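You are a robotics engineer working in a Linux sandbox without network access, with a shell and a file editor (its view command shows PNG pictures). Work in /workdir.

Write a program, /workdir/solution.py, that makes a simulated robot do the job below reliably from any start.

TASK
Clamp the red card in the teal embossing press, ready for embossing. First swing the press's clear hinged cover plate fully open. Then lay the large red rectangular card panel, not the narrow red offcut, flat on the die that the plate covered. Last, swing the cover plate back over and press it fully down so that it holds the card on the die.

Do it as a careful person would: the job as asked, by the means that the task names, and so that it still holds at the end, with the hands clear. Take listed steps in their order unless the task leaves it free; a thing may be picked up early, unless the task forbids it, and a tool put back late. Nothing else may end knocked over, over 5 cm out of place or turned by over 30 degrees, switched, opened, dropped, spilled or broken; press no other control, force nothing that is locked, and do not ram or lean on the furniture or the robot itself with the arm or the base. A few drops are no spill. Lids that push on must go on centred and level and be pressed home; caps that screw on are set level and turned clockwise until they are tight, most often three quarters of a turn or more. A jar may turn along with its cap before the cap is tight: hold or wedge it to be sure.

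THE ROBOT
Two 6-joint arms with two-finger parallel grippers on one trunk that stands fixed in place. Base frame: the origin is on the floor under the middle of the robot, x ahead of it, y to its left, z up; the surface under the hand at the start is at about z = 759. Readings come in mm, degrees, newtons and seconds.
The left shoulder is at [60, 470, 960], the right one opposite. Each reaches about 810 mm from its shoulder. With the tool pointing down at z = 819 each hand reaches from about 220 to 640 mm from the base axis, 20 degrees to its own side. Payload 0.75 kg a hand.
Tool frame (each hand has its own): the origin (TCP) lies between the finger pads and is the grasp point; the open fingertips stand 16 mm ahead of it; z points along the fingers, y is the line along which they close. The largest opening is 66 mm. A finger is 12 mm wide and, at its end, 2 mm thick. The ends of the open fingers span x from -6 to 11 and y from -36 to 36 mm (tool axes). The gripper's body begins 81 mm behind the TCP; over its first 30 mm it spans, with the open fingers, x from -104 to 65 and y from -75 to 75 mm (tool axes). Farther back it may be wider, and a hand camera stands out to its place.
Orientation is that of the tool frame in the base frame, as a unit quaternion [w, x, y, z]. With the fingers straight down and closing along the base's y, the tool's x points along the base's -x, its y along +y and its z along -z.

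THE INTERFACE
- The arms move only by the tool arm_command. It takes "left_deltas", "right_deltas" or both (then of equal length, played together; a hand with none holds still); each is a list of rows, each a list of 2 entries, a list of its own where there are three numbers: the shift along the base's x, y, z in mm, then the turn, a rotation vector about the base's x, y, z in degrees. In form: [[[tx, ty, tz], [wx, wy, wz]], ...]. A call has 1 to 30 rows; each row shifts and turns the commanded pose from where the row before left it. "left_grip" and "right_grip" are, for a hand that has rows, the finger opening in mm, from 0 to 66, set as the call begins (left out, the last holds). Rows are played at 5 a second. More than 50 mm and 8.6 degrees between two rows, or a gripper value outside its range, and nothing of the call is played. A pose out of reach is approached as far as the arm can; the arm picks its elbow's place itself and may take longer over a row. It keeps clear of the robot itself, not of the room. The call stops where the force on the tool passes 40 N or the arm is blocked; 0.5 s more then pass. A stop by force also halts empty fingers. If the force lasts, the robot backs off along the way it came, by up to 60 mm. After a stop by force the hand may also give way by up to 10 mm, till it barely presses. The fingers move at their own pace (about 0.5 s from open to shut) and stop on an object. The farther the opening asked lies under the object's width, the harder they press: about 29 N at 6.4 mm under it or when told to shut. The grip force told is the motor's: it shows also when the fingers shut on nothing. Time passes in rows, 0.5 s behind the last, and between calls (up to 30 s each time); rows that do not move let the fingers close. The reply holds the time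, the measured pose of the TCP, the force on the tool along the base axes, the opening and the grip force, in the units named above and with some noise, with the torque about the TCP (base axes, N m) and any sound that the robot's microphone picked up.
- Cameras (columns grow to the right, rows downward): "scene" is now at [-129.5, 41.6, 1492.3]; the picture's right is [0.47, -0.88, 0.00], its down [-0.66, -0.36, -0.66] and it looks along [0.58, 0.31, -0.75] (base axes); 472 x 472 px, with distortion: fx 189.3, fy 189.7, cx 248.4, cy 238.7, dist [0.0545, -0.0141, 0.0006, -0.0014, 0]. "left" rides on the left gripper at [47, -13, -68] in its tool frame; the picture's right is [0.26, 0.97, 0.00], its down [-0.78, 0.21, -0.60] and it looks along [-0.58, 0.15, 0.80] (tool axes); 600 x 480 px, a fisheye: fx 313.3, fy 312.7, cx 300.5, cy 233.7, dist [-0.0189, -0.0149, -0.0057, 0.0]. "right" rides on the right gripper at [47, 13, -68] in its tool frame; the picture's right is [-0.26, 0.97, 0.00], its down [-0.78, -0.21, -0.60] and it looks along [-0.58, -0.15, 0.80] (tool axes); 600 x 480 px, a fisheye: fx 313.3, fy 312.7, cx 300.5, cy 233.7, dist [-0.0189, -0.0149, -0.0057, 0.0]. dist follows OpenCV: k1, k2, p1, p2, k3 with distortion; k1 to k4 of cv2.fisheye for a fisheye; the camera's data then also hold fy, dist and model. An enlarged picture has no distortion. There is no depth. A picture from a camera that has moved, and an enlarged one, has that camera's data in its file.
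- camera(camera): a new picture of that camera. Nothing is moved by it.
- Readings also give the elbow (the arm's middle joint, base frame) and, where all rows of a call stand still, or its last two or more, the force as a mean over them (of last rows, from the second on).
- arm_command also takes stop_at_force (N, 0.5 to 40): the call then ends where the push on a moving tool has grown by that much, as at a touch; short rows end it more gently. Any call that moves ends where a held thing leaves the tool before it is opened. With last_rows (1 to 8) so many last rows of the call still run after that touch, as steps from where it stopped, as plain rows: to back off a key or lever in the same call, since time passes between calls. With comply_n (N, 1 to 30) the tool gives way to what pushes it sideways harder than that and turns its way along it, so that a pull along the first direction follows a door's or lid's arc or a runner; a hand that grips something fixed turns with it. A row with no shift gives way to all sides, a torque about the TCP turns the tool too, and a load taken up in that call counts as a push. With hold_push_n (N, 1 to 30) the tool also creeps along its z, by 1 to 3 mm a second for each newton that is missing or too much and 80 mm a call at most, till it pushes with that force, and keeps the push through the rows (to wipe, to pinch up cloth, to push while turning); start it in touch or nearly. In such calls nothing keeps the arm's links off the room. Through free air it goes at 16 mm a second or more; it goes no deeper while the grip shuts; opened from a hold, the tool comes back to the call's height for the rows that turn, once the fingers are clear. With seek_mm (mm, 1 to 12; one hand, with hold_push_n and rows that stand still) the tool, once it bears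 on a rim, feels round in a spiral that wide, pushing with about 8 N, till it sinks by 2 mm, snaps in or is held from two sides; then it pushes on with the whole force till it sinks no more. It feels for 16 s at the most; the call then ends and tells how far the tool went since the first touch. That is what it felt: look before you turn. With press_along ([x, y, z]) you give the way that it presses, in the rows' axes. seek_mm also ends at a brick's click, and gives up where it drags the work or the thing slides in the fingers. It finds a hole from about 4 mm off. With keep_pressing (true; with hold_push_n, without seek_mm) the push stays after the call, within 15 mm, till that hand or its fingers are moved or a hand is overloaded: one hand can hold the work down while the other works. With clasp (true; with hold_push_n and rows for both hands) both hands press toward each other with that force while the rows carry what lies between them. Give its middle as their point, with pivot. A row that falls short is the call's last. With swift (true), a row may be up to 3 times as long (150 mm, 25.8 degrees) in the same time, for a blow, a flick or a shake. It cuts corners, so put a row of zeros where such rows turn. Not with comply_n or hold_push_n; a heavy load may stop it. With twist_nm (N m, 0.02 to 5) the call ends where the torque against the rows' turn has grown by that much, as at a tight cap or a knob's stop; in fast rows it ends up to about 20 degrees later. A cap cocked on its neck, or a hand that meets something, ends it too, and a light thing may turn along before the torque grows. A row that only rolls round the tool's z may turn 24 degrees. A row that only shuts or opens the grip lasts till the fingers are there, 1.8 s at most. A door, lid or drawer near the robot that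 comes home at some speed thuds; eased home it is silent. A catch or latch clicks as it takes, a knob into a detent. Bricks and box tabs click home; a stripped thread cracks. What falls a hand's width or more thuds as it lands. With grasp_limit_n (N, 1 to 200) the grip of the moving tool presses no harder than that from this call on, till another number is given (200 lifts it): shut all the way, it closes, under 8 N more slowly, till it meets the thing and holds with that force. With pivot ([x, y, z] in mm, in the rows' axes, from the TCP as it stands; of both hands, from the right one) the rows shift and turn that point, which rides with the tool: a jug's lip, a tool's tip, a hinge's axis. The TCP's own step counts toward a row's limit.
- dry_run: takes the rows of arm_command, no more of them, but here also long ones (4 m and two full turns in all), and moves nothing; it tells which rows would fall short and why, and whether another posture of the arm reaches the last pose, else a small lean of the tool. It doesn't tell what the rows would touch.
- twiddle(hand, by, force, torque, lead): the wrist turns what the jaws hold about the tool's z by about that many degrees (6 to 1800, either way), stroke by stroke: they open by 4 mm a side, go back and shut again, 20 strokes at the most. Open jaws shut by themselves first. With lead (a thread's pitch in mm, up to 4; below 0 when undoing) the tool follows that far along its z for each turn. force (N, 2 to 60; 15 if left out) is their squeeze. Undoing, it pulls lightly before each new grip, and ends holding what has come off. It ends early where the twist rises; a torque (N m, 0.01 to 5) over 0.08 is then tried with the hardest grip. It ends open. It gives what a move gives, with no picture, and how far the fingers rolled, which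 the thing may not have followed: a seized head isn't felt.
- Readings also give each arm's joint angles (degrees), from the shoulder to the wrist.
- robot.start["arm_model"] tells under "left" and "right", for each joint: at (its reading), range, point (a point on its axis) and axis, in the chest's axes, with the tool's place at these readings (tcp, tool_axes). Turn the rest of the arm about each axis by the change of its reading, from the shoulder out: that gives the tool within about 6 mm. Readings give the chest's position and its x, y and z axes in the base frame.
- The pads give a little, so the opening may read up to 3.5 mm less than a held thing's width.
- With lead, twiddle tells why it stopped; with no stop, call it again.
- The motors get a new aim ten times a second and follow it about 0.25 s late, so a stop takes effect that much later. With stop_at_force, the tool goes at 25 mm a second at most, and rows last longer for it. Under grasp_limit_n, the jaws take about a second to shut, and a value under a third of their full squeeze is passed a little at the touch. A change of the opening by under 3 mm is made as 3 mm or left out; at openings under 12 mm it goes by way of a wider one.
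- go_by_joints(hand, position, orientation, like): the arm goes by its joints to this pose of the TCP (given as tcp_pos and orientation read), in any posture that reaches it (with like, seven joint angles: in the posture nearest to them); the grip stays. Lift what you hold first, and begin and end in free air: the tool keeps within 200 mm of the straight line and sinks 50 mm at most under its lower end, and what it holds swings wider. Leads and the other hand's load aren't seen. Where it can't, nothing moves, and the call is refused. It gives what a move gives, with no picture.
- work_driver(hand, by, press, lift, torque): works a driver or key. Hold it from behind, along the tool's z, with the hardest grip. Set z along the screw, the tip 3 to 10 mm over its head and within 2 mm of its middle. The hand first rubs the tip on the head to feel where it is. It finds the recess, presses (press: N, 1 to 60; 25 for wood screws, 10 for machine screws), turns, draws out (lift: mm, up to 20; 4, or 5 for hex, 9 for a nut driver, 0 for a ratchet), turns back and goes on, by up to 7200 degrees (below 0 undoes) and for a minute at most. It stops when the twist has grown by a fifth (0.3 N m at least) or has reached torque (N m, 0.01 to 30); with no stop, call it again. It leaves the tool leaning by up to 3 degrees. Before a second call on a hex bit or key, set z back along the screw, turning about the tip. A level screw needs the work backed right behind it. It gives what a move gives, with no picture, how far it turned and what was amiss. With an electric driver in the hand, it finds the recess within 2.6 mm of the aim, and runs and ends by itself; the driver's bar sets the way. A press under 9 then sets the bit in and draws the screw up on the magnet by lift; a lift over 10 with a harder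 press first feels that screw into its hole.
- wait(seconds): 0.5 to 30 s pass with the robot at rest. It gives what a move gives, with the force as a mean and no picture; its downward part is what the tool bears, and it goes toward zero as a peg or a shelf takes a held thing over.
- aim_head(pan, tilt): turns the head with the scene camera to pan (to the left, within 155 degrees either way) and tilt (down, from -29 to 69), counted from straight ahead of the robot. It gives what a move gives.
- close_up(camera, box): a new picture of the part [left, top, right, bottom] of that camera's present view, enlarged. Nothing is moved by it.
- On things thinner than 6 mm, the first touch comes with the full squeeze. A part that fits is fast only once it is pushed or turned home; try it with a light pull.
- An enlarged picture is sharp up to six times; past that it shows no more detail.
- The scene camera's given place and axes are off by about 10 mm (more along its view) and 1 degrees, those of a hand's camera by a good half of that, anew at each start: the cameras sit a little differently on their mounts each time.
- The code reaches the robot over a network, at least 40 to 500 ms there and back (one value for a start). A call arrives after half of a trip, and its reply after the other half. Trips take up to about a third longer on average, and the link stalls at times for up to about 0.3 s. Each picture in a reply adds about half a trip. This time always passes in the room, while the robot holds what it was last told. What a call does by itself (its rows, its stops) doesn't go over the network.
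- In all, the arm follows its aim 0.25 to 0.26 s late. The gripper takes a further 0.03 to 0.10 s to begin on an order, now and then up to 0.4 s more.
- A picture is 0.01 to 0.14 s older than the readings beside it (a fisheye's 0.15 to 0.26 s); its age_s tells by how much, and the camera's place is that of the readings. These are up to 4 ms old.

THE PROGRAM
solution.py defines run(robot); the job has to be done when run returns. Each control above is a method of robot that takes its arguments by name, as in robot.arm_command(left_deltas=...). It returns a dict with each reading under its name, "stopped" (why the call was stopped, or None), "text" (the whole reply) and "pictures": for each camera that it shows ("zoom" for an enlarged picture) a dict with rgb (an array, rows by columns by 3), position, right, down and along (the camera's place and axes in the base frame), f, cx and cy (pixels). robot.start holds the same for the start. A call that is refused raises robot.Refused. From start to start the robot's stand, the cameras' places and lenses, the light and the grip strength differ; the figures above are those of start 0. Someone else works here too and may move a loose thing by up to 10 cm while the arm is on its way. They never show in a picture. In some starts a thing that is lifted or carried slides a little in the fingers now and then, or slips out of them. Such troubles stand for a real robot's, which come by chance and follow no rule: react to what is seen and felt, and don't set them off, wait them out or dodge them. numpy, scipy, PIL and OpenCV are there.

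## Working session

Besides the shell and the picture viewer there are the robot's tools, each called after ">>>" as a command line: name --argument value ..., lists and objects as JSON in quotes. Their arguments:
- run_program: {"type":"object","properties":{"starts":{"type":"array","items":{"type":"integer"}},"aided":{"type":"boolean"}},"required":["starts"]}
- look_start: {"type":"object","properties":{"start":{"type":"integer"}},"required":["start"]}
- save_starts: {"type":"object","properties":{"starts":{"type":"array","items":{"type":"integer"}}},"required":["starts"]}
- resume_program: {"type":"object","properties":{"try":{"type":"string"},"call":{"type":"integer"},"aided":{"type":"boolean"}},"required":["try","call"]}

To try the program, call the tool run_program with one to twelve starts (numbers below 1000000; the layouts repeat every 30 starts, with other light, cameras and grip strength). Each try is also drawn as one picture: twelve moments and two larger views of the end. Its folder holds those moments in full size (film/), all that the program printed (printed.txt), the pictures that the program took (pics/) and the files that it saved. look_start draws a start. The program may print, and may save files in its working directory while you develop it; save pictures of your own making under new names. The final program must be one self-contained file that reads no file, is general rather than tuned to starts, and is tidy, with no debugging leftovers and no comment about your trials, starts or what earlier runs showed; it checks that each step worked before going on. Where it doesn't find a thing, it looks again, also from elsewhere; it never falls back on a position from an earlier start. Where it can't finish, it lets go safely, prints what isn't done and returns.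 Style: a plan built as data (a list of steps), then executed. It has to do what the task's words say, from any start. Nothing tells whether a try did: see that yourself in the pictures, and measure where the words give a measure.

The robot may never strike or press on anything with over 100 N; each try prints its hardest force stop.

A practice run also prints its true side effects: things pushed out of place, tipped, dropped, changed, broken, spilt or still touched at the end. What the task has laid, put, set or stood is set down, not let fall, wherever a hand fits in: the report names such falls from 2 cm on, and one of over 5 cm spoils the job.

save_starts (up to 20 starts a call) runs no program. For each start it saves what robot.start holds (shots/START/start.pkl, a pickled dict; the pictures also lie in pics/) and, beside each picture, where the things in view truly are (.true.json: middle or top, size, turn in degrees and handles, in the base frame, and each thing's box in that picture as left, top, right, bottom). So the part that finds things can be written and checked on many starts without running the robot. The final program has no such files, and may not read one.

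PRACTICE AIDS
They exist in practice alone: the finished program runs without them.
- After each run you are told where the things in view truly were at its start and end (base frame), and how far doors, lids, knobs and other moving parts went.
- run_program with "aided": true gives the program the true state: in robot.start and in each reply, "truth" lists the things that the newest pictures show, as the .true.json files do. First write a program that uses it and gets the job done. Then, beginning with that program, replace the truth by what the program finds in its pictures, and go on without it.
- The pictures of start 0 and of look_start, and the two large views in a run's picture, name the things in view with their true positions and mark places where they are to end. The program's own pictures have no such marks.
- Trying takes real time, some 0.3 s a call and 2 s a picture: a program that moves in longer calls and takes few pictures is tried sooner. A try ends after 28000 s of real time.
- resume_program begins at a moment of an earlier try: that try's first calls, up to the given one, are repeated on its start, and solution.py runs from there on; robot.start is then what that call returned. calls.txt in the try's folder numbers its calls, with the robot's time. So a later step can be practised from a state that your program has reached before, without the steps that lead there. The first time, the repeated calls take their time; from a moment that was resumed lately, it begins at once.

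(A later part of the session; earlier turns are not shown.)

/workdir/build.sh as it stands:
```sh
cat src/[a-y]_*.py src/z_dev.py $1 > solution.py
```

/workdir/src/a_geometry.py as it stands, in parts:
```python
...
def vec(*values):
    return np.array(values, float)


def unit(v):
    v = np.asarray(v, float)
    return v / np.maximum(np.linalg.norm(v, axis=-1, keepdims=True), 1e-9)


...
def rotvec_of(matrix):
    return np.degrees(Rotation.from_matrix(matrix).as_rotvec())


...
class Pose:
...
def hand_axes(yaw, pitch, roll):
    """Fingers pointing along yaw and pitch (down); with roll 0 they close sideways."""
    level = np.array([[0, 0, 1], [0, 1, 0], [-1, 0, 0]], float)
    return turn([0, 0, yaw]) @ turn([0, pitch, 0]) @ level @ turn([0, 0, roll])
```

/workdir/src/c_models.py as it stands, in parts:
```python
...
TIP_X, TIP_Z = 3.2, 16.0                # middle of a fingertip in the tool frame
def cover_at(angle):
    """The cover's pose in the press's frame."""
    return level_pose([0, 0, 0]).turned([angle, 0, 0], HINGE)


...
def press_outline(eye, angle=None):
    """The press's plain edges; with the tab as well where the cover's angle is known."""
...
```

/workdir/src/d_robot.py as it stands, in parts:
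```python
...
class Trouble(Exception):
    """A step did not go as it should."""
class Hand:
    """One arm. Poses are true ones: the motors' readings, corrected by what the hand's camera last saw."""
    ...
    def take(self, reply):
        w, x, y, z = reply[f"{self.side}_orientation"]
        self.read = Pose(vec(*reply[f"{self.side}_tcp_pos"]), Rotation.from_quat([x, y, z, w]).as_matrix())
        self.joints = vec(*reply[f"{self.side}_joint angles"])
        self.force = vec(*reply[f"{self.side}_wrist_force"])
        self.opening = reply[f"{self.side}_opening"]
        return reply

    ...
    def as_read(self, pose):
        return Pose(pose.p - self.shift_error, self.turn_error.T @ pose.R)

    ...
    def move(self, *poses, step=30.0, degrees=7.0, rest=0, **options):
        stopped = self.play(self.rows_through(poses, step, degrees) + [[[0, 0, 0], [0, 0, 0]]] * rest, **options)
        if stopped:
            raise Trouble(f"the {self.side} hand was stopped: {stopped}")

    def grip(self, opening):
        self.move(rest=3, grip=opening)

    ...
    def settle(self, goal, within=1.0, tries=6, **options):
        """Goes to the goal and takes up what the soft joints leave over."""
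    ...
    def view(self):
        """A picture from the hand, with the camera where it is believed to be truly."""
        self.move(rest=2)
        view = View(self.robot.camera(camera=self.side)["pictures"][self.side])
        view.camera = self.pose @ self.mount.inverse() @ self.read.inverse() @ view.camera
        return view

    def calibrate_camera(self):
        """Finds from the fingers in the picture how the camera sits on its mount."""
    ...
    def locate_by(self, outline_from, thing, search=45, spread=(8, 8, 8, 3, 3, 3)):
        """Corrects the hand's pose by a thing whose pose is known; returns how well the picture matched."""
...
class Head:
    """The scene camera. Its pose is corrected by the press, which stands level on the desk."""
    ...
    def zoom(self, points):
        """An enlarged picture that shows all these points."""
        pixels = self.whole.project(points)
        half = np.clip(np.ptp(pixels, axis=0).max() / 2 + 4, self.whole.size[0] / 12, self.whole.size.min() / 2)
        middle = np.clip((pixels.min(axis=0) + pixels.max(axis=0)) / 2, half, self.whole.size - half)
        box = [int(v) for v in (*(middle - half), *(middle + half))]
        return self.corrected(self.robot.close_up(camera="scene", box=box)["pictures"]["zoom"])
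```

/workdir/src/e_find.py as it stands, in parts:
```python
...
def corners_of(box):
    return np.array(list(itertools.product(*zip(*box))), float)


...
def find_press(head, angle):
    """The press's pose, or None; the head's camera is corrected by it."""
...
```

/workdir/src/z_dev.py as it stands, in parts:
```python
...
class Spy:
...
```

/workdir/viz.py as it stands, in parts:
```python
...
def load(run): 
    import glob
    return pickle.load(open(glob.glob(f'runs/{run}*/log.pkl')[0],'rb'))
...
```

```bash
cd /workdir && cat e3.py; echo ------; cat e4.py; echo -----; cat dev.py viz.py mont.py lib.py kin.py
```

```text
def tip_pose(point,axes,opening):
    return Pose(point-axes@vec(TIP_X,opening/2,TIP_Z),axes)
def run(robot):
    robot=Spy(robot)
    L,R,H=Hand(robot,'left'),Hand(robot,'right'),Head(robot)
    R.move(Pose(vec(300,-380,1020),hand_axes(0,90,0)));L.move(Pose(vec(330,560,1050),hand_axes(0,90,0)))
    robot.aim_head(pan=15,tilt=52)
    press=find_press(H,0);print(press.p,press.yaw)
    print(R.calibrate_camera(),R.mount.p,L.calibrate_camera(),L.mount.p)
    ax=hand_axes(45,30,-90)
    def at(p,o=20,a=0): return press@tip_pose(cover_at(a)(p),hand_axes(45,30,-90+min(a,90)),o)
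    hook=vec(-101.2,27.3,-6.5)
    R.move(at(hook+[-10,-40,110]),at(hook+[-15,-30,50]))
    print(R.locate_by(lambda e:press_outline(e,0),press),R.shift_error,rotvec_of(R.turn_error))
    R.settle(at(hook+[-18,-18,14]),grip=30,within=2)
    print(R.locate_by(lambda e:press_outline(e,0),press,search=15),R.shift_error,rotvec_of(R.turn_error))
    R.grip(20)
    R.settle(at(hook+[-9,-9,0]))
    print(R.locate_by(lambda e:press_outline(e,0),press,search=15),R.shift_error,rotvec_of(R.turn_error))
    R.settle(at(hook),step=4)
    print(R.locate_by(lambda e:press_outline(e,0),press,search=0),R.shift_error,rotvec_of(R.turn_error))
    box=press(corners_of(((-130,-115,-40),(110,115,100))))
    H.zoom(box)
    for a in(4,8,12,16,22,30):
        R.move(at(hook,a=a),step=4,rest=2);H.zoom(box)
    R.move(at(hook,a=20),step=4,rest=2);H.zoom(box)
------
import re
def quat(R):
    x,y,z,w=Rotation.from_matrix(R).as_quat();return [float(w),float(x),float(y),float(z)]
def dry(h,P):
    d=P.p-h.read.p;w=rotvec_of(P.R@h.read.R.T)
    t=h.robot.dry_run(**{h.side+'_deltas':[[[d[0],d[1],0],w.tolist()],[[0,0,d[2]],[0,0,0]]]})['text']
    if 'every row' in t: return '   ok  '
    m=re.findall(r"short by ([\d.]+) mm and ([\d.]+)",t)[-1]
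    return '%s%3.0f/%-3.0f'%('B' if 'body' in t else 'J',float(m[0]),float(m[1]))
def run(robot):
    robot=Spy(robot)
    L,R,H=Hand(robot,'left'),Hand(robot,'right'),Head(robot)
    R.move(Pose(vec(300,-380,1020),hand_axes(0,90,0)));L.move(Pose(vec(330,560,1050),hand_axes(0,90,0)))
    for like in([75,30,0,110,-116,30,-135],[75,30,0,110,64,-30,45]):
        r=R.take(robot.go_by_joints(hand='right',position=[290,0,900],orientation=quat(hand_axes(45,30,90)),like=like))
        for x,y,z in((297,-10,800),(297,90,800),(275,-10,795),(275,90,795)):
            print('right',x,y,z,'pitch 20 25 30 35 40')
            for yaw in(25,35,45,55,65): print('  yaw',yaw,[dry(R,Pose(vec(x,y,z),hand_axes(yaw,p,90))) for p in(20,25,30,35,40)])
    R.take(robot.go_by_joints(hand='right',position=[300,-380,1020],orientation=quat(hand_axes(0,90,0)),like=[20,-18,0,116,0,83,20]))
    for roll in(-90,90):
        L.take(robot.go_by_joints(hand='left',position=[340,250,960],orientation=quat(hand_axes(-60,5,roll)),like=[40,10,0,140,0,-70,-roll]))
        for x,y,z in((325,15,815),(325,115,815)):
            print('left',roll,x,y,z,'pitch 5 12 25 40 50')
            for yaw in(-35,-45,-60,-75): print('  yaw',yaw,[dry(L,Pose(vec(x,y,z),hand_axes(yaw,p,roll))) for p in(5,12,25,40,50)])
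        for x,y,z in((325,295,850),(325,395,850),(300,430,850)):
            print('left',roll,x,y,z,'pitch -4 0 5')
            for yaw in(-35,-45,-60,-75): print('  yaw',yaw,[dry(L,Pose(vec(x,y,z),hand_axes(yaw,p,roll))) for p in(-4,0,5)])
-----
exec(open('src/a_geometry.py').read());exec(open('src/b_vision.py').read())
import pickle,viz,json,glob
from mont import mont
np.set_printoptions(precision=2,suppress=True,linewidth=150)
I=Pose(np.zeros(3),np.eye(3))
def overlay(rgb,v,ol,P,s=1,gam=.7):
    a=cv2.resize((255*(rgb/255.)**gam).astype(np.uint8),None,fx=s,fy=s,interpolation=cv2.INTER_CUBIC)
    ol=ol[v.shows(P(ol.points))]
    if len(ol)==0: return a
    px,n,c=find_edges(v,ol,P,3);u0=v.project(P(ol.points));ok=(np.linalg.norm(px-u0,axis=1)<1.5)&(c>.015)
    for u,k in zip(u0,ok): cv2.circle(a,tuple(np.rint((u+.5)*s-.5).astype(int)),1,(255,255,0) if k else (255,0,255),-1)
    return a
def refine(make,S0,items,its=3,prior=2.0):
    """items: (view,pose); make(S,eye,ref)->outline with counts fixed by ref"""
    names=list(S0);S=np.array([S0[k] for k in names],float);Sp=S.copy()
    for it in range(its):
        obs=[]
        for v,P in items:
            eye=P.inverse()(v.camera.p);ol,keep=make(dict(zip(names,S)),eye)
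            J=[]
            for e in np.eye(len(S)):
                o2=make(dict(zip(names,S+1e-7*e)),eye)[0]
                J.append((o2.points-ol.points)/1e-7 if len(o2)==len(ol) else 0*ol.points)
            keep&=v.shows(P(ol.points));J=np.stack(J,-1)[keep];ol=ol[keep]
            px,n,c=find_edges(v,ol,P,5 if it<its-2 else 3);obs.append((ol,J,px,n,np.clip(c/.1,0,1)))
        ns=len(S);H=np.zeros((ns+6*len(items),)*2);g=np.zeros(len(H));ms=[]
        for i,((v,P),(ol,J,px,n,w)) in enumerate(zip(items,obs)):
            f=lambda x,ds:np.sum((v.project(P.turned(x[3:],P.p).shifted(x[:3])(ol.points+J@ds))-px)*n,1)
            m=f(np.zeros(6),np.zeros(ns));A=np.column_stack([(f(np.zeros(6),1e-3*e)-m)/1e-3 for e in np.eye(ns)]+[(f(1e-3*e,np.zeros(ns))-m)/1e-3 for e in np.eye(6)])
            W=w**2/(1+(m/2)**2)**2;ix=np.r_[np.arange(ns),ns+6*i+np.arange(6)];H[np.ix_(ix,ix)]+=A.T@(A*W[:,None]);g[ix]+=A.T@(W*m);ms.append(np.median(abs(m)))
        H[np.arange(ns),np.arange(ns)]+=1/prior**2;g[:ns]+=(S-Sp)/prior**2;H+=np.eye(len(H))*1e-3
        d=-np.linalg.solve(H,g);S=S+d[:ns]
        items=[(v,P.turned(x[3:],P.p).shifted(x[:3])) for (v,P),x in zip(items,d[ns:].reshape(-1,6))]
    print(np.round(ms,2));return {k:round(float(s),2) for k,s in zip(names,S)},items
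import numpy as np,cv2,pickle
from PIL import Image
def load(run): 
    import glob
    return pickle.load(open(glob.glob(f'runs/{run}*/log.pkl')[0],'rb'))
def pic(r): return list(r['pictures'].values())[0]
def crop(rgb,box,s=3,gam=0.7,grid=20):
    x0,y0,x1,y1=box
    a=cv2.resize(rgb[y0:y1,x0:x1],None,fx=s,fy=s,interpolation=cv2.INTER_CUBIC)
    a=(255*(a/255.)**gam).astype(np.uint8).copy()
    if grid:
      for x in range((x0//grid+1)*grid,x1,grid):
        for y in range((y0//grid+1)*grid,y1,grid):
            cv2.circle(a,(int((x-x0+.5)*s),int((y-y0+.5)*s)),1,(255,0,0),-1)
        cv2.putText(a,str(x),(int((x-x0)*s)-12,12),0,0.4,(255,0,0),1)
      for y in range((y0//grid+1)*grid,y1,grid): cv2.putText(a,str(y),(0,int((y-y0)*s)+4),0,0.4,(255,0,0),1)
    return a
import sys,pickle,numpy as np
from PIL import Image
def mont(ims,cols,out,scale=1):
    ims=[Image.fromarray(i) if isinstance(i,np.ndarray) else i for i in ims]
    w=max(i.width for i in ims);h=max(i.height for i in ims)
    rows=(len(ims)+cols-1)//cols
    M=Image.new('RGB',(w*cols,h*rows))
    for k,i in enumerate(ims): M.paste(i,((k%cols)*w,(k//cols)*h))
    if scale!=1: M=M.resize((int(M.width*scale),int(M.height*scale)),Image.LANCZOS)
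    M.save(out)
if __name__=='__main__':
    out=sys.argv[1];cols=int(sys.argv[2]);scale=float(sys.argv[3])
    mont([Image.open(f).convert('RGB') for f in sys.argv[4:]],cols,out,scale)
import numpy as np, cv2, pickle
from scipy.spatial.transform import Rotation as Rot

def q2R(q):
    return Rot.from_quat([q[1],q[2],q[3],q[0]]).as_matrix()
def R2q(R):
    x,y,z,w=Rot.from_matrix(R).as_quat(); return [float(w),float(x),float(y),float(z)]
def rv(v): return Rot.from_rotvec(np.radians(v)).as_matrix()
def unit(v):
    v=np.asarray(v,float); return v/np.linalg.norm(v)
def frame(z,y):
    z=unit(z); y=np.asarray(y,float); y=unit(y-z*(y@z)); return np.column_stack([np.cross(y,z),y,z])
def camR(p): 
    M=np.column_stack([p['right'],p['down'],p['along']]); u,_,vt=np.linalg.svd(M); return u@vt
def proj_cam(p,X):
    X=np.atleast_2d(X).astype(float)
    fy=p.get('fy',p['f']); m=p.get('model')
    if m=='fisheye':
        r=np.hypot(X[:,0],X[:,1]); th=np.arctan2(r,X[:,2]); k=p['dist']
        td=th*(1+k[0]*th**2+k[1]*th**4+k[2]*th**6+k[3]*th**8); s=td/np.maximum(r,1e-9)
        return np.column_stack([p['cx']+p['f']*X[:,0]*s,p['cy']+fy*X[:,1]*s])
    K=np.array([[p['f'],0,p['cx']],[0,fy,p['cy']],[0,0,1]])
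    d=np.array(p.get('dist',np.zeros(5)),float)
    return cv2.projectPoints(X,np.zeros(3),np.zeros(3),K,d)[0].reshape(-1,2)
def proj(p,X):
    return proj_cam(p,(np.atleast_2d(X)-p['position'])@camR(p))
def rays_cam(p,uv):
    uv=np.atleast_2d(uv).astype(float); fy=p.get('fy',p['f'])
    if p.get('model')=='fisheye':
        x=(uv[:,0]-p['cx'])/p['f']; y=(uv[:,1]-p['cy'])/fy; td=np.hypot(x,y); th=td.copy(); k=p['dist']
        for _ in range(12): th=td/(1+k[0]*th**2+k[1]*th**4+k[2]*th**6+k[3]*th**8)
        s=np.sin(th)/np.maximum(td,1e-9); return np.column_stack([x*s,y*s,np.cos(th)])
    K=np.array([[p['f'],0,p['cx']],[0,fy,p['cy']],[0,0,1]]); d=np.array(p.get('dist',np.zeros(5)),float)
    n=cv2.undistortPoints(uv.reshape(-1,1,2),K,d).reshape(-1,2); v=np.column_stack([n,np.ones(len(n))])
    return v/np.linalg.norm(v,axis=1)[:,None]
def rays(p,uv): return rays_cam(p,uv)@camR(p).T
def onz(p,uv,z):
    d=rays(p,uv); return p['position']+d*((z-p['position'][2])/d[:,2])[:,None]
def tri(ps,uvs):
    A=np.zeros((3,3));b=np.zeros(3)
    for p,uv in zip(ps,uvs):
        d=rays(p,uv)[0];M=np.eye(3)-np.outer(d,d);A+=M;b+=M@p['position']
    return np.linalg.solve(A,b)
def ortho(p,z,x0,x1,y0,y1,res=1.0):
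    xs=np.arange(x1,x0,-res);ys=np.arange(y1,y0,-res)
    X,Y=np.meshgrid(xs,ys,indexing='ij');P=np.column_stack([X.ravel(),Y.ravel(),np.full(X.size,z)])
    uv=proj(p,P).reshape(X.shape+(2,)).astype(np.float32)
    return cv2.remap(p['rgb'],uv[...,0],uv[...,1],cv2.INTER_CUBIC)
def fk(model,q,all_=False):
    R=np.eye(3);t=np.zeros(3);pts=[]
    for a,pt,ax,qi in zip(model['at'],model['point'],model['axis'],q):
        pt=np.array(pt);ax=np.array(ax)
        pts.append(R@pt+t+[0,0,960])
        if not ax.any(): continue
        Ri=rv(unit(ax)*(qi-a)); t=t+R@(pt-Ri@pt); R=R@Ri
    p=R@np.array(model['tcp'])+t+[0,0,960]; T=R@np.array(model['tool_axes']).T
    return (p,T,pts) if all_ else (p,T)
def ik(model,p,R,q0):
    from scipy.optimize import least_squares
    idx=[0,1,3,4,5,6]; rg=np.array(model['range'])[idx]
    def full(x):
        q=np.zeros(7);q[idx]=x;return q
    def f(x):
        pp,RR=fk(model,full(x)); return np.r_[pp-p,200*Rot.from_matrix(RR@R.T).as_rotvec()]
    s=least_squares(f,np.clip(np.array(q0,float)[idx],rg[:,0]+.1,rg[:,1]-.1),bounds=(rg[:,0],rg[:,1]))
    return full(s.x),np.linalg.norm(s.fun)
from dev import *
from lib import fk,ik
M=pickle.load(open('shots/0/start.pkl','rb'))['arm_model']
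np.set_printoptions(precision=0,suppress=True,linewidth=150)
def follow(side,poses,q=None,n=6,show=True):
    m=M[side];q=np.array(m['at']) if q is None else q;cur=Pose(*fk(m,q));u,_,vt=np.linalg.svd(cur.R);cur.R=u@vt
    for name,P in poses:
        w=rotvec_of(P.R@cur.R.T);worst=0;m6=999;q0=q
        for t in np.linspace(0,1,n+1)[1:]:
            q,e=ik(m,cur.p+(P.p-cur.p)*t,turn(w*t)@cur.R,q);worst=max(worst,e);m6=min(m6,abs(q[5]))
        cur=P
        if show: print(f'  {name:8s}',q[[0,1,3,4,5,6]],'err %.0f'%worst,'min|j6| %.0f'%m6,'wrist',P.p-200*P.R[:,2])
    return q
if __name__=='__main__':
  for y0 in(-30,70):
    print('right',y0);O=vec(405,y0,799)
    for yaw,pitch in((35,35),(45,30)):
        T=Pose(O+[-108,25,8],hand_axes(yaw,pitch,-90))
        ps=[('park',Pose(vec(330,-300,1020),hand_axes(0,90,0))),('over',T.shifted([0,-30,100])),('tab',T)]
        for a in(45,90,108): ps.append((str(a),Pose(T.turned([a,0,0],O+[0,-64,3]).p,hand_axes(yaw,pitch,-90+a))))
        follow('right',ps)
    print('left',y0)
    for yaw in(-45,-55):
        C=Pose(vec(400-60,y0+280+45,857),hand_axes(yaw,0,90));D=Pose(O+[-60,45,35],hand_axes(yaw,12,90))
        follow('left',[('park',Pose(vec(350,y0+380,1050),hand_axes(0,90,0))),('over',Pose(C.p+[0,30,100],hand_axes(yaw,30,90))),('pre',C.shifted(-50*C.R[:,2])),('card',C),('up',C.shifted([0,0,50])),('over',D.shifted([0,0,60])),('die',D),('steep',Pose(D.p,hand_axes(yaw,40,90)))])
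```

View /workdir/start0/pics/000_scene.png

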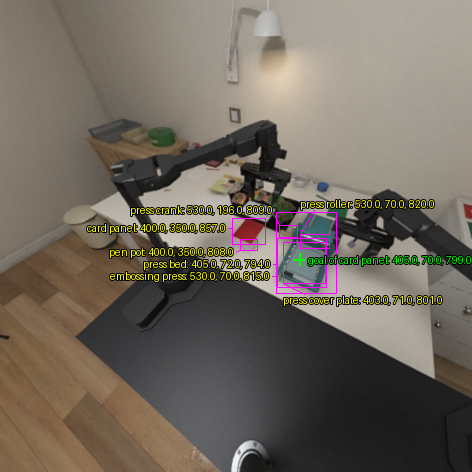

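```bash
cd /workdir && ls runs/* | head -80; cat shots/0/pics/000_scene.true.json | head -c 5000
```

```text
runs/002_start1:
pics

runs/004_start0:
calls.txt
film
film.png
log.pkl
pics
printed.txt
solution.py

runs/005_start0:
calls.txt
film
film.png
log.pkl
pics
printed.txt
solution.py

runs/006_start0:
calls.txt
film
film.png
fit01.jpg
fit02.jpg
fit03.jpg
fit04.jpg
fit05.jpg
fit06.jpg
fit07.jpg
fit08.jpg
pics
printed.txt
solution.py

runs/007_start0:
calls.txt
film
film.png
pics
printed.txt
solution.py
{"time_s": 0.0, "things": [{"name": "press cover plate", "centre": [403.0, 71.0, 801.0], "handles": [[305.0, 110.0, 802.0]], "moves": "turns", "axis": [1.0, 0.0, 0.0], "pivot": [405.0, 6.0, 802.0], "now": -0.0, "shut_open": [0.0, 108.0], "box": [283, 242, 325, 283]}, {"name": "card panel", "centre": [400.0, 350.0, 857.0], "size": [102.0, 133.0, 0.0], "yaw": -90.0, "tilt": 0, "foot_top_z": [857.0, 857.0], "box": [232, 218, 265, 244]}, {"name": "die of the embossing press", "top": [405.0, 70.0, 799.0], "size": [112.0, 144.0], "yaw": -90.0}, {"name": "floating hinge of the press cover", "centre": [405.0, 6.0, 801.0], "moves": "slides", "axis": [0.0, 0.0, 1.0], "now": -0.3, "shut_open": [0.0, 1.0]}, {"name": "press bed", "centre": [405.0, 72.0, 794.0], "moves": "slides", "axis": [1.0, 0.0, 0.0], "now": 0.0, "shut_open": [0.0, 250.0], "box": [277, 238, 326, 287]}, {"name": "roller bearings", "centre": [530.0, 70.0, 823.0], "moves": "slides", "axis": [0.0, 0.0, 1.0], "now": -0.0, "shut_open": [0.0, 3.0]}, {"name": "press roller", "centre": [530.0, 70.0, 820.0], "moves": "turns", "axis": [0.0, -1.0, 0.0], "pivot": [530.0, 70.0, 820.0], "now": -0.0, "shut_open": [0.0, 360.0], "box": [300, 234, 329, 248]}, {"name": "embossing press", "centre": [530.0, 70.0, 815.0], "size": [192.0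, 456.0, 112.0], "yaw": -90.0, "tilt": 0, "foot_top_z": [759.0, 871.0], "box": [276, 212, 336, 293]}, {"name": "pen pot", "centre": [400.0, 350.0, 808.0], "size": [80.0, 80.0, 98.0], "yaw": -90.0, "tilt": 0, "foot_top_z": [759.0, 857.0], "box": [240, 239, 257, 250]}, {"name": "press crank", "centre": [530.0, 196.0, 809.0], "handles": [[530.0, 213.0, 791.0]], "moves": "turns", "axis": [0.0, 1.0, 0.0], "pivot": [530.0, 167.0, 849.0], "now": 0.0, "shut_open": [0.0, 1800.0], "box": [279, 225, 297, 237]}]}
```

```bash
cd /workdir && cat runs/006_start0/printed.txt | head -60; python3 mont.py /tmp/m.png 3 0.8 runs/006_start0/fit0[3-8].jpg; ls runs/005_start0/pics runs/004_start0/pics
```

```text
  #1 t3.0 r d [ -49.8 -327.6   10.8] p [301.6, -378.3, 1025.1] F [12.1, 5.5, 3.7] op 66.1 q [ 20 -18 116   1  83  20]  
  #2 t5.9 l d [ -2.4 306.1 -59.9] p [326.4, 558.7, 1055.7] F [-3.6, -1.3, 2.2] op 66.1 q [-19 -15 107   0  88 -19]  
  #4 camera scene cover -0.0 bed 0.0 card [400.0, 350.0, 857.0] -90.0 0
  #5 close_up scene cover -0.0 bed 0.0 card [400.0, 350.0, 857.0] -90.0 0
    fit 0.92 shift [ 1.1 -0.  -0.7] turn [-0.2  0.5  1.7] at [403.8  47.  798.3] 0.2s
    fit 0.92 shift [ 1.1 -0.  -0.7] turn [-0.2  0.5  9.7] at [403.8  47.  798.3] 0.2s
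    fit 0.92 shift [ 1.1 -0.  -0.7] turn [-0.3  0.5 -6.3] at [403.8  47.  798.3] 0.2s
[403.20879638  46.93883503 799.        ] -1.1710810559136913
  #6 t9.4 r d [0 0 0] p [300.2, -379.9, 1025.0] F [9.5, 4.9, 0.7] op 66.1 q [ 20 -19 116   1  83  20]  
  #7 camera right cover -0.0 bed 0.0 card [400.0, 350.0, 857.0] -90.0 0
    fit 1.00 shift [-1.4  0.5 -1.4] turn [0.1 0.1 0.6] at [ 298.8 -378.8 1023.6] 0.1s
  #8 t10.8 l d [0 0 0] p [326.8, 560.0, 1054.8] F [1.1, -1.5, 2.8] op 66.1 q [-19 -15 107   0  88 -19]  
  #9 camera left cover -0.0 bed 0.0 card [400.0, 350.0, 857.0] -90.0 0
    fit 0.99 shift [-5.   2.6  2.8] turn [-0.2  0.1 -0.4] at [ 321.7  562.  1057.5] 0.1s
True [1.34840595 1.07345291 1.44942784] True [ 5.04144556  1.97925761 -2.72322472]
  #10 t16.7 r d [ -21.8  422.7 -165.8] p [276.2, 35.6, 859.1] F [-2.9, -12.9, 6.2] op 66.1 q [  76   30  109 -116   29   46]  
  #11 t17.8 r d [0 0 0] p [276.3, 36.1, 859.0] F [-2.8, -12.5, 5.6] op 66.1 q [  76   30  109 -116   29   46]  
  #12 camera right cover -0.0 bed 0.0 card [400.0, 350.0, 857.0] -90.0 0
    fit 0.72 shift [15.7  0.8  2. ] turn [ 1.4 -3.9 -1. ] at [422.9  46.8 810. ] 0.3s
0.72 [-15.80688204  -1.08280503  -0.91230144] [-1.40301914  3.89223461  0.98862532]
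  #13 t19.6 r d [ 15.1  19.8 -34.9] p [292.8, 54.3, 824.2] F [-1.7, -13.7, 8.1] op 30.1 q [  76   40  104 -122   37   53]  
  #14 t20.7 r d [-1.4  1.6 -0.1] p [292.0, 57.1, 824.5] F [-1.4, -12.8, 7.1] op 30.1 q [  76   40  103 -123   37   54]  
  #15 t21.8 r d [0 0 0] p [292.1, 57.4, 824.6] F [-1.0, -11.1, 7.1] op 30.1 q [  76   40  103 -123   37   54]  
  #16 camera right cover -0.0 bed 0.0 card [400.0, 350.0, 857.0] -90.0 0
    fit 0.69 shift [1.5 5.9 0.5] turn [-1.7 -0.2 -1.1] at [404.6  49.7 800.3] 0.1s
0.6865671641791045 [-15.80688204  -1.08280503  -0.91230144] [-1.40301914  3.89223461  0.98862532]
  #17 t23.6 r d [0 0 0] p [292.2, 57.5, 824.6] F [-0.7, -10.3, 6.0] op 20.0 q [  76   40  103 -123   37   54]  
  #18 t24.6 r d [  8.4   7.2 -14.5] p [296.8, 65.6, 812.8] F [-5.6, -15.2, 9.6] op 20.0 q [  76   43  100 -125   37   56]  
  #19 t25.5 r d [ 3.8 -0.9 -2.7] p [296.9, 65.8, 812.8] F [-5.8, -14.1, 9.9] op 20.0 q [  76   43  100 -125   37   56]  ["right hand out of reach, approached as far as the arm can: row 1 (row 1: the arm would meet the robot's body; short by 4.0 mm and 1.0 degrees)"]
  #20 t26.4 r d [ 3.7 -1.1 -2.7] p [297.0, 66.0, 812.8] F [-4.9, -13.1, 8.7] op 20.0 q [  76   43  100 -125   37   56]  ["right hand out of reach, approached as far as the arm can: row 1 (row 1: the arm would meet the robot's body; short by 5.0 mm and 1.0 degrees)"]
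  #21 t27.3 r d [ 3.6 -1.3 -2.7] p [296.9, 66.3, 812.9] F [-4.6, -11.6, 8.0] op 20.0 q [  76   43  100 -125   37   56]  ["right hand out of reach, approached as far as the arm can: row 1 (row 1: the arm would meet the robot's body; short by 4.0 mm and 1.0 degrees)"]
  #22 t28.1 r d [ 3.7 -1.6 -2.8] p [297.0, 66.4, 812.9] F [-4.6, -11.3, 7.9] op 20.0 q [  76   43  100 -125   37   56]  ["right hand out of reach, approached as far as the arm can: row 1 (row 1: the arm would meet the robot's body; short by 5.0 mm and 1.0 degrees)"]
  #23 t29.0 r d [ 3.6 -1.7 -2.8] p [297.1, 66.6, 813.0] F [-3.1, -10.4, 7.9] op 20.0 q [  76   43  100 -125   37   56]  ["right hand out of reach, approached as far as the arm can: row 1 (row 1: the arm would meet the robot's body; short by 5.0 mm and 1.0 degrees)"]
  #24 t30.1 r d [0 0 0] p [297.2, 66.7, 813.0] F [-4.1, -10.4, 7.6] op 20.0 q [  76   43  100 -125   37   56]  
  #25 camera right cover -0.0 bed 0.0 card [400.0, 350.0, 857.0] -90.0 0
    fit 0.52 shift [ 5.7  8.1 -0.5] turn [5.6 2.6 3. ] at [408.9  63.  791.6] 0.1s
0.5168539325842697 [-15.80688204  -1.08280503  -0.91230144] [-1.40301914  3.89223461  0.98862532]
  #26 t31.3 r d [12.6  6.9 -2.9] p [297.3, 66.8, 813.0] F [-3.9, -9.3, 6.7] op 20.0 q [  76   43  100 -125   37   56]  ["right hand out of reach, approached as far as the arm can: row 1 (row 1: the arm would meet the robot's body; short by 4.0 mm and 0.0 degrees)"]
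  #27 t32.4 r d [12.5  6.8 -2.9] p [297.7, 66.9, 812.7] F [-4.7, -11.6, 7.2] op 20.0 q [  76   43  100 -125   37   56]  ["right hand out of reach, approached as far as the arm can: row 2 (row 2: the arm would meet the robot's body; short by 4.0 mm and 0.0 degrees)"]
  #28 t33.3 r d [12.1  6.7 -2.6] p [297.8, 67.0, 812.7] F [-4.4, -10.0, 7.9] op 20.0 q [  76   43  100 -125   37   56]  ["right hand out of reach, approached as far as the arm can: row 1 (row 1: the arm would meet the robot's body; short by 3.0 mm and 0.0 degrees)"]
  #29 t34.1 r d [12.   6.6 -2.6] p [297.9, 67.1, 812.7] F [-4.3, -9.9, 8.5] op 20.0 q [  76   43  100 -125   37   56]  ["right hand out of reach, approached as far as the arm can: row 1 (row 1: the arm would meet the robot's body; short by 3.0 mm and 0.0 degrees)"]
  #30 t35.0 r d [11.9  6.5 -2.6] p [298.0, 67.2, 812.7] F [-4.7, -9.9, 7.6] op 20.0 q [  76   43  100 -125   37   56]  ["right hand out of reach, approached as far as the arm can: row 1 (row 1: the arm would meet the robot's body; short by 4.0 mm and 0.0 degrees)"]
  #31 t35.9 r d [11.8  6.4 -2.6] p [298.2, 66.4, 812.0] F [-3.9, -12.6, 7.4] op 20.0 q [  76   43  100 -124   37   55]  ["right hand out of reach, approached as far as the arm can: row 1 (row 1: the arm would meet the robot's body; short by 4.0 mm and 0.0 degrees)"]
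Traceback (most recent call last):
  File "solution.py", line 598, in run
    R.settle(at(hook),step=4)
    ~~~~~~~~^^^^^^^^^^^^^^^^^
  File "solution.py", line 441, in settle
    raise Trouble(f"the {self.side} hand does not get to its place")
<run_path>.Trouble: the right hand does not get to its place
runs/004_start0/pics:
000_left.json
000_left.png
000_right.json
000_right.png
000_scene.json
000_scene.png
003_scene.json
003_scene.png
004_zoom.json
004_zoom.png
005_zoom.json
005_zoom.png
007_left.json
007_left.png
008_zoom.json
008_zoom.png
011_left.json
011_left.png
012_zoom.json
012_zoom.png
014_left.json
014_left.png
016_left.json
016_left.png
019_left.json
019_left.png

runs/005_start0/pics:
000_left.json
000_left.png
000_right.json
000_right.png
000_scene.json
000_scene.png
038_left.json
038_left.png
039_zoom.json
039_zoom.png
042_left.json
042_left.png
043_zoom.json
043_zoom.png
045_scene.json
045_scene.png
046_zoom.json
046_zoom.png
048_left.json
048_left.png
049_zoom.json
049_zoom.png
052_scene.json
052_scene.png
053_zoom.json
053_zoom.png
055_scene.json
055_scene.png
056_zoom.json
056_zoom.png
```

View /tmp/m.png

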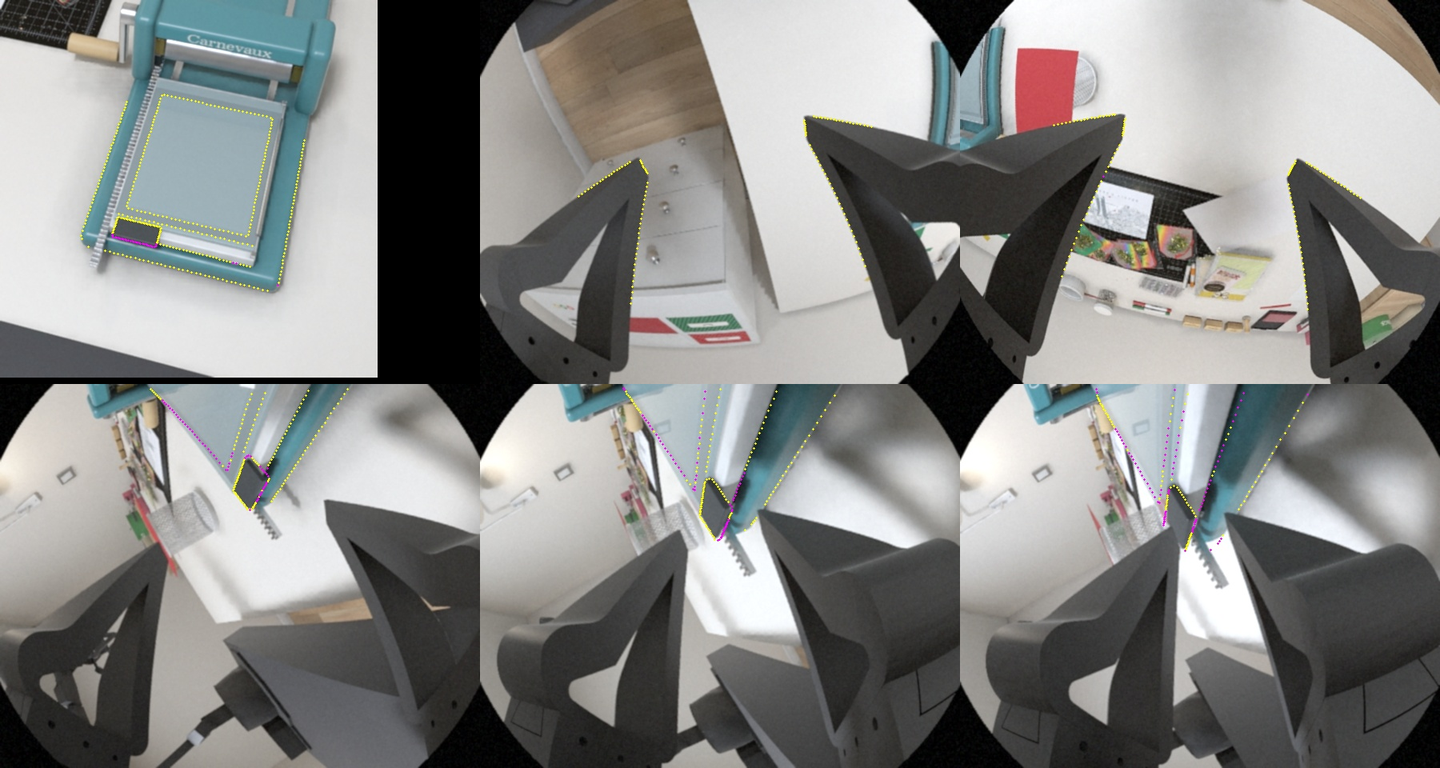

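```bash
cd /workdir && cat runs/007_start0/printed.txt; python3 -c "
import pickle,pprint
pprint.pprint(pickle.load(open('shots/0/start.pkl','rb'))['arm_model']['right'])"
```

```text
  #1 t3.0 r d [ -49.8 -327.6   10.8] p [301.5, -378.5, 1025.6] F [12.0, 5.5, 3.8] op 66.1 q [ 20 -19 116   1  83  20]  
  #2 t5.9 l d [ -2.4 306.1 -59.9] p [327.0, 558.6, 1056.3] F [-0.5, -0.4, 5.5] op 66.1 q [-18 -15 106   0  88 -19]  
  #3 t9.1 r d [0 0 0] p [290.9, -2.6, 897.7] F [-0.4, -3.8, 5.1] op 66.1 q [  73   20  117 -119   28 -133]  
right 297 -10 800 pitch 20 25 30 35 40
  yaw 25 ['B 27/0  ', 'B 14/0  ', '   ok  ', '   ok  ', '   ok  ']
  yaw 35 ['B 21/0  ', 'B  9/0  ', '   ok  ', '   ok  ', '   ok  ']
  yaw 45 ['B 14/0  ', '   ok  ', '   ok  ', '   ok  ', '   ok  ']
  yaw 55 ['   ok  ', '   ok  ', '   ok  ', '   ok  ', '   ok  ']
  yaw 65 ['J  4/5  ', 'J  3/4  ', 'J  2/4  ', 'J  3/3  ', 'J 86/3  ']
right 297 90 800 pitch 20 25 30 35 40
  yaw 25 ['B 27/0  ', 'B 14/0  ', '   ok  ', '   ok  ', 'J 15/3  ']
  yaw 35 ['B 24/0  ', 'B 12/0  ', '   ok  ', '   ok  ', 'J 21/3  ']
  yaw 45 ['B 15/0  ', '   ok  ', '   ok  ', '   ok  ', 'J 24/3  ']
  yaw 55 ['   ok  ', '   ok  ', '   ok  ', '   ok  ', 'J 24/4  ']
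  yaw 65 ['   ok  ', '   ok  ', '   ok  ', '   ok  ', 'J 22/5  ']
right 275 -10 795 pitch 20 25 30 35 40
  yaw 25 ['B 83/0  ', 'B 76/0  ', 'B 69/0  ', 'B 61/0  ', 'B 52/0  ']
  yaw 35 ['B 80/0  ', 'B 71/0  ', 'B 63/0  ', 'B 54/0  ', 'B 46/0  ']
  yaw 45 ['B 29/0  ', 'B 16/0  ', 'B  6/0  ', 'B 43/0  ', 'B 34/0  ']
  yaw 55 ['B 22/0  ', 'B  9/0  ', '   ok  ', '   ok  ', '   ok  ']
  yaw 65 ['J 91/2  ', 'J 92/2  ', 'J 90/2  ', 'J103/1  ', 'J 35/1  ']
right 275 90 795 pitch 20 25 30 35 40
  yaw 25 ['B 83/0  ', 'B 76/0  ', 'B 69/0  ', 'B 61/0  ', 'J 10/2  ']
  yaw 35 ['B 80/0  ', 'B 71/0  ', 'B 63/0  ', 'B 54/0  ', 'J 17/3  ']
  yaw 45 ['B 31/0  ', 'B 19/0  ', 'B 47/0  ', 'B 44/0  ', 'J 20/2  ']
  yaw 55 ['B 21/0  ', 'B  7/0  ', '   ok  ', '   ok  ', 'J 23/4  ']
  yaw 65 ['B  4/0  ', '   ok  ', '   ok  ', '   ok  ', 'J 21/5  ']
  #104 t30.1 r d [0 0 0] p [286.6, -3.4, 893.0] F [-4.6, -13.4, 4.3] op 66.1 q [ 73  20 118  61 -27  47]  
right 297 -10 800 pitch 20 25 30 35 40
  yaw 25 ['B  6/0  ', '   ok  ', '   ok  ', '   ok  ', '   ok  ']
  yaw 35 ['   ok  ', '   ok  ', '   ok  ', '   ok  ', '   ok  ']
  yaw 45 ['   ok  ', '   ok  ', '   ok  ', '   ok  ', '   ok  ']
  yaw 55 ['   ok  ', '   ok  ', '   ok  ', '   ok  ', '   ok  ']
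  yaw 65 ['   ok  ', '   ok  ', '   ok  ', '   ok  ', '   ok  ']
right 297 90 800 pitch 20 25 30 35 40
  yaw 25 ['B  6/0  ', '   ok  ', '   ok  ', '   ok  ', '   ok  ']
  yaw 35 ['   ok  ', '   ok  ', '   ok  ', '   ok  ', '   ok  ']
  yaw 45 ['   ok  ', '   ok  ', '   ok  ', '   ok  ', '   ok  ']
  yaw 55 ['   ok  ', '   ok  ', '   ok  ', '   ok  ', '   ok  ']
  yaw 65 ['   ok  ', '   ok  ', '   ok  ', '   ok  ', 'J  6/1  ']
right 275 -10 795 pitch 20 25 30 35 40
  yaw 25 ['B 78/0  ', 'B 70/0  ', 'B 63/0  ', 'B 55/0  ', 'B 49/0  ']
  yaw 35 ['B 75/0  ', 'B 66/0  ', 'B 57/0  ', 'B 49/0  ', 'B 40/0  ']
  yaw 45 ['B  8/0  ', '   ok  ', '   ok  ', '   ok  ', '   ok  ']
  yaw 55 ['   ok  ', '   ok  ', '   ok  ', '   ok  ', '   ok  ']
  yaw 65 ['   ok  ', '   ok  ', '   ok  ', '   ok  ', '   ok  ']
right 275 90 795 pitch 20 25 30 35 40
  yaw 25 ['B 78/0  ', 'B 70/0  ', 'B 63/0  ', 'B 55/0  ', 'B 49/0  ']
  yaw 35 ['B 75/0  ', 'B 66/0  ', 'B 57/0  ', 'B 49/0  ', 'B 40/0  ']
  yaw 45 ['B  8/0  ', '   ok  ', '   ok  ', '   ok  ', '   ok  ']
  yaw 55 ['   ok  ', '   ok  ', '   ok  ', '   ok  ', '   ok  ']
  yaw 65 ['   ok  ', '   ok  ', '   ok  ', '   ok  ', '   ok  ']
  #205 t49.9 r d [0 0 0] p [302.0, -377.7, 1013.9] F [12.8, 6.3, 2.2] op 66.1 q [ 21 -17 117   0  82  21]  
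  #206 t53.8 l d [0 0 0] p [341.6, 250.7, 959.0] F [3.4, 0.3, 7.3] op 66.1 q [ 15   3 155 -49 -70 106]  
left -90 325 15 815 pitch 5 12 25 40 50
  yaw -35 ['B 27/0  ', '   ok  ', '   ok  ', '   ok  ', '   ok  ']
  yaw -45 ['B 22/0  ', '   ok  ', '   ok  ', '   ok  ', 'J 73/15 ']
  yaw -60 ['   ok  ', '   ok  ', '   ok  ', 'J 23/4  ', 'J 67/13 ']
  yaw -75 ['   ok  ', '   ok  ', '   ok  ', 'J 23/4  ', 'J 64/13 ']
left -90 325 115 815 pitch 5 12 25 40 50
  yaw -35 ['B 22/0  ', '   ok  ', '   ok  ', '   ok  ', 'J 42/15 ']
  yaw -45 ['B 21/0  ', '   ok  ', '   ok  ', 'J 14/4  ', 'J 47/0  ']
  yaw -60 ['   ok  ', '   ok  ', '   ok  ', 'J  8/2  ', 'J 34/11 ']
  yaw -75 ['   ok  ', '   ok  ', '   ok  ', '   ok  ', 'J 31/11 ']
left -90 325 295 850 pitch -4 0 5
  yaw -35 ['J 81/0  ', 'B 67/0  ', 'B 49/0  ']
  yaw -45 ['J 72/0  ', 'B 56/0  ', 'B 40/0  ']
  yaw -60 ['   ok  ', '   ok  ', '   ok  ']
  yaw -75 ['   ok  ', '   ok  ', '   ok  ']
left -90 325 395 850 pitch -4 0 5
  yaw -35 ['B 96/0  ', 'B 82/0  ', 'B 66/0  ']
  yaw -45 ['B 64/0  ', 'B 50/0  ', 'B 32/0  ']
  yaw -60 ['   ok  ', '   ok  ', '   ok  ']
  yaw -75 ['   ok  ', '   ok  ', '   ok  ']
left -90 300 430 850 pitch -4 0 5
  yaw -35 ['B 99/0  ', 'B 85/0  ', 'B 67/0  ']
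  yaw -45 ['B 54/0  ', 'B 42/0  ', 'B 25/0  ']
  yaw -60 ['B 12/0  ', '   ok  ', '   ok  ']
  yaw -75 ['   ok  ', '   ok  ', '   ok  ']
  #283 t69.5 l d [0 0 0] p [339.7, 250.4, 956.9] F [0.3, 0.7, 7.1] op 66.1 q [ 15   4 155 -49 -70 -74]  
left 90 325 15 815 pitch 5 12 25 40 50
  yaw -35 ['B 35/0  ', 'B 22/0  ', '   ok  ', 'J 20/4  ', 'J 64/14 ']
  yaw -45 ['B 35/0  ', 'B 22/0  ', '   ok  ', 'J 23/4  ', 'J 73/15 ']
  yaw -60 ['B 35/0  ', 'B 20/0  ', '   ok  ', 'J 30/5  ', 'J 63/12 ']
  yaw -75 ['   ok  ', '   ok  ', '   ok  ', '   ok  ', '   ok  ']
left 90 325 115 815 pitch 5 12 25 40 50
  yaw -35 ['B 35/0  ', 'B 22/0  ', '   ok  ', 'J  5/2  ', 'J 42/15 ']
  yaw -45 ['B 35/0  ', 'B 22/0  ', '   ok  ', 'J 14/4  ', '   ok  ']
  yaw -60 ['B 35/0  ', 'B 21/0  ', '   ok  ', '   ok  ', '   ok  ']
  yaw -75 ['   ok  ', '   ok  ', '   ok  ', '   ok  ', '   ok  ']
left 90 325 295 850 pitch -4 0 5
  yaw -35 ['J 80/0  ', 'B 65/0  ', 'B 46/0  ']
  yaw -45 ['J 67/0  ', 'B 53/0  ', 'B 37/0  ']
  yaw -60 ['B 18/0  ', 'B 10/0  ', '   ok  ']
  yaw -75 ['   ok  ', '   ok  ', '   ok  ']
left 90 325 395 850 pitch -4 0 5
  yaw -35 ['B 94/0  ', 'B 80/0  ', 'B 63/0  ']
  yaw -45 ['B 61/0  ', 'B 46/0  ', 'B 30/0  ']
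  yaw -60 ['B 39/0  ', 'B 35/0  ', 'B 28/0  ']
  yaw -75 ['   ok  ', '   ok  ', '   ok  ']
left 90 300 430 850 pitch -4 0 5
  yaw -35 ['B 97/0  ', 'B 83/0  ', 'B 73/0  ']
  yaw -45 ['B 94/0  ', 'B 88/0  ', 'B 77/0  ']
  yaw -60 ['B 91/0  ', 'B 83/0  ', 'B 74/0  ']
  yaw -75 ['B 67/0  ', 'B 59/0  ', 'B 49/0  ']
{'at': [55.24, 32.84, 0.0, 51.6, 0.01, 96.41, 55.17],
 'axis': [[0.0, 0.0, 1.0],
          [-0.8216, 0.5701, 0.0],
          [0.0, 0.0, 0.0],
          [-0.8216, 0.5701, 0.0],
          [0.5674, 0.8177, 0.0969],
          [-0.8216, 0.5701, 0.0002],
          [-0.0086, -0.0122, -0.9999]],
 'point': [[60.0, -470.0, -48.1],
           [60.0, -470.0, 0.0],
           [60.0, -470.0, 0.0],
           [181.3, -295.2, 219.8],
           [294.8, -131.7, 239.1],
           [351.5, -49.9, 248.8],
           [350.6, -51.2, 144.1]],
 'range': [[-175.0, 175.0],
           [-104.0, 70.0],
           [0.0, 0.0],
           [2.0, 178.0],
           [-175.0, 175.0],
           [-105.0, 126.0],
           [-175.0, 175.0]],
 'slides': [False, False, False, False, False, False, False],
 'tcp': [349.9, -52.3, 49.1],
 'tool_axes': [[-1.0, -0.0004, 0.0078],
               [-0.0005, 0.9999, -0.0122],
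               [-0.0078, -0.0122, -0.9999]]}
```

View /workdir/runs/006_start0/film.png

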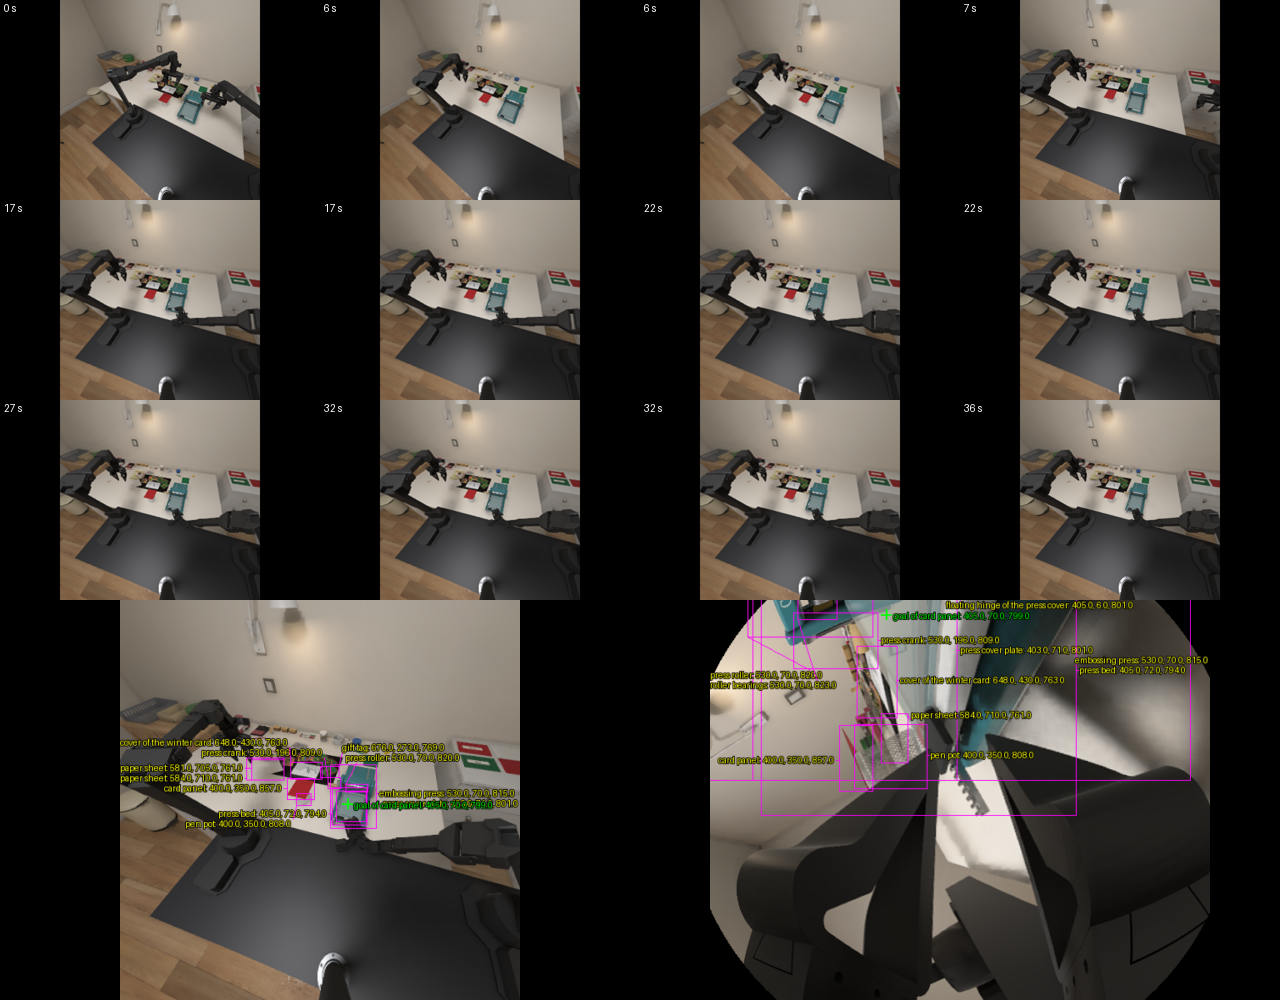

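```bash
cd /workdir && python3 - <<'E'
s=open('src/d_robot.py').read()
s=s.replace('''    def grip(self, opening):''','''    def swing(self, pose, joints):
        """Goes to the pose in the posture that is nearest to these joint angles."""
        pose = self.as_read(pose)
        x, y, z, w = Rotation.from_matrix(pose.R).as_quat().tolist()
        reply = self.take(self.robot.go_by_joints(hand=self.side, position=pose.p.tolist(),
                                                  orientation=[w, x, y, z], like=list(joints)))
        if reply["stopped"]:
            raise Trouble(f"the {self.side} hand was stopped: {reply['stopped']}")

    def grip(self, opening):''')
open('src/d_robot.py','w').write(s)
E
cat > e3.py <<'E'
def tab_axes(a):
    yaw=np.interp(a,[0,5,35,70],[45,45,15,0]);pitch=np.interp(a,[0,30,90],[30,30,20])
    z=hand_axes(yaw,pitch,0)[:,2];n=cover_at(a).R[:,2];y=unit(n-z*(z@n))
    return np.column_stack([np.cross(y,z),y,z])
def tip_pose(point,axes,opening):
    return Pose(point-axes@vec(TIP_X,-opening/2,TIP_Z),axes)
def run(robot):
    robot=Spy(robot)
    L,R,H=Hand(robot,'left'),Hand(robot,'right'),Head(robot)
    R.move(Pose(vec(300,-380,1020),hand_axes(0,90,0)));L.move(Pose(vec(330,560,1050),hand_axes(0,90,0)))
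    robot.aim_head(pan=15,tilt=52)
    press=find_press(H,0);print(press.p,press.yaw)
    print(R.calibrate_camera(),R.mount.p,L.calibrate_camera(),L.mount.p)
    def at(p,o=24,a=0): return press@tip_pose(cover_at(a)(p),tab_axes(a),o)
    hook=vec(-101.2,27.3,-6.5)
    R.swing(at(hook+[-10,-40,100]),[75,30,0,110,64,-30,45])
    print(R.locate_by(lambda e:press_outline(e,0),press),R.shift_error,rotvec_of(R.turn_error))
    R.move(at(hook+[-15,-30,45]))
    print(R.locate_by(lambda e:press_outline(e,0),press,search=15),R.shift_error,rotvec_of(R.turn_error))
    R.settle(at(hook+[-15,-18,14]),grip=24,within=2)
    print(R.locate_by(lambda e:press_outline(e,0),press,search=15),R.shift_error,rotvec_of(R.turn_error))
    R.settle(at(hook+[-9,-9,0]))
    print(R.locate_by(lambda e:press_outline(e,0),press,search=15),R.shift_error,rotvec_of(R.turn_error))
    R.settle(at(hook),step=4)
    print(R.locate_by(lambda e:press_outline(e,0),press,search=0),R.shift_error,rotvec_of(R.turn_error))
    box=press(corners_of(((-130,-115,-40),(110,115,100))))
    H.zoom(box)
    for a in(4,8,12,16):
        R.move(at(hook,a=a),step=4,rest=2);H.zoom(box)
    R.view()
    R.move(at(hook,a=10),step=4,rest=2);H.zoom(box)
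    R.view()
E
sh build.sh e3.py
```

```text
(no output)
```

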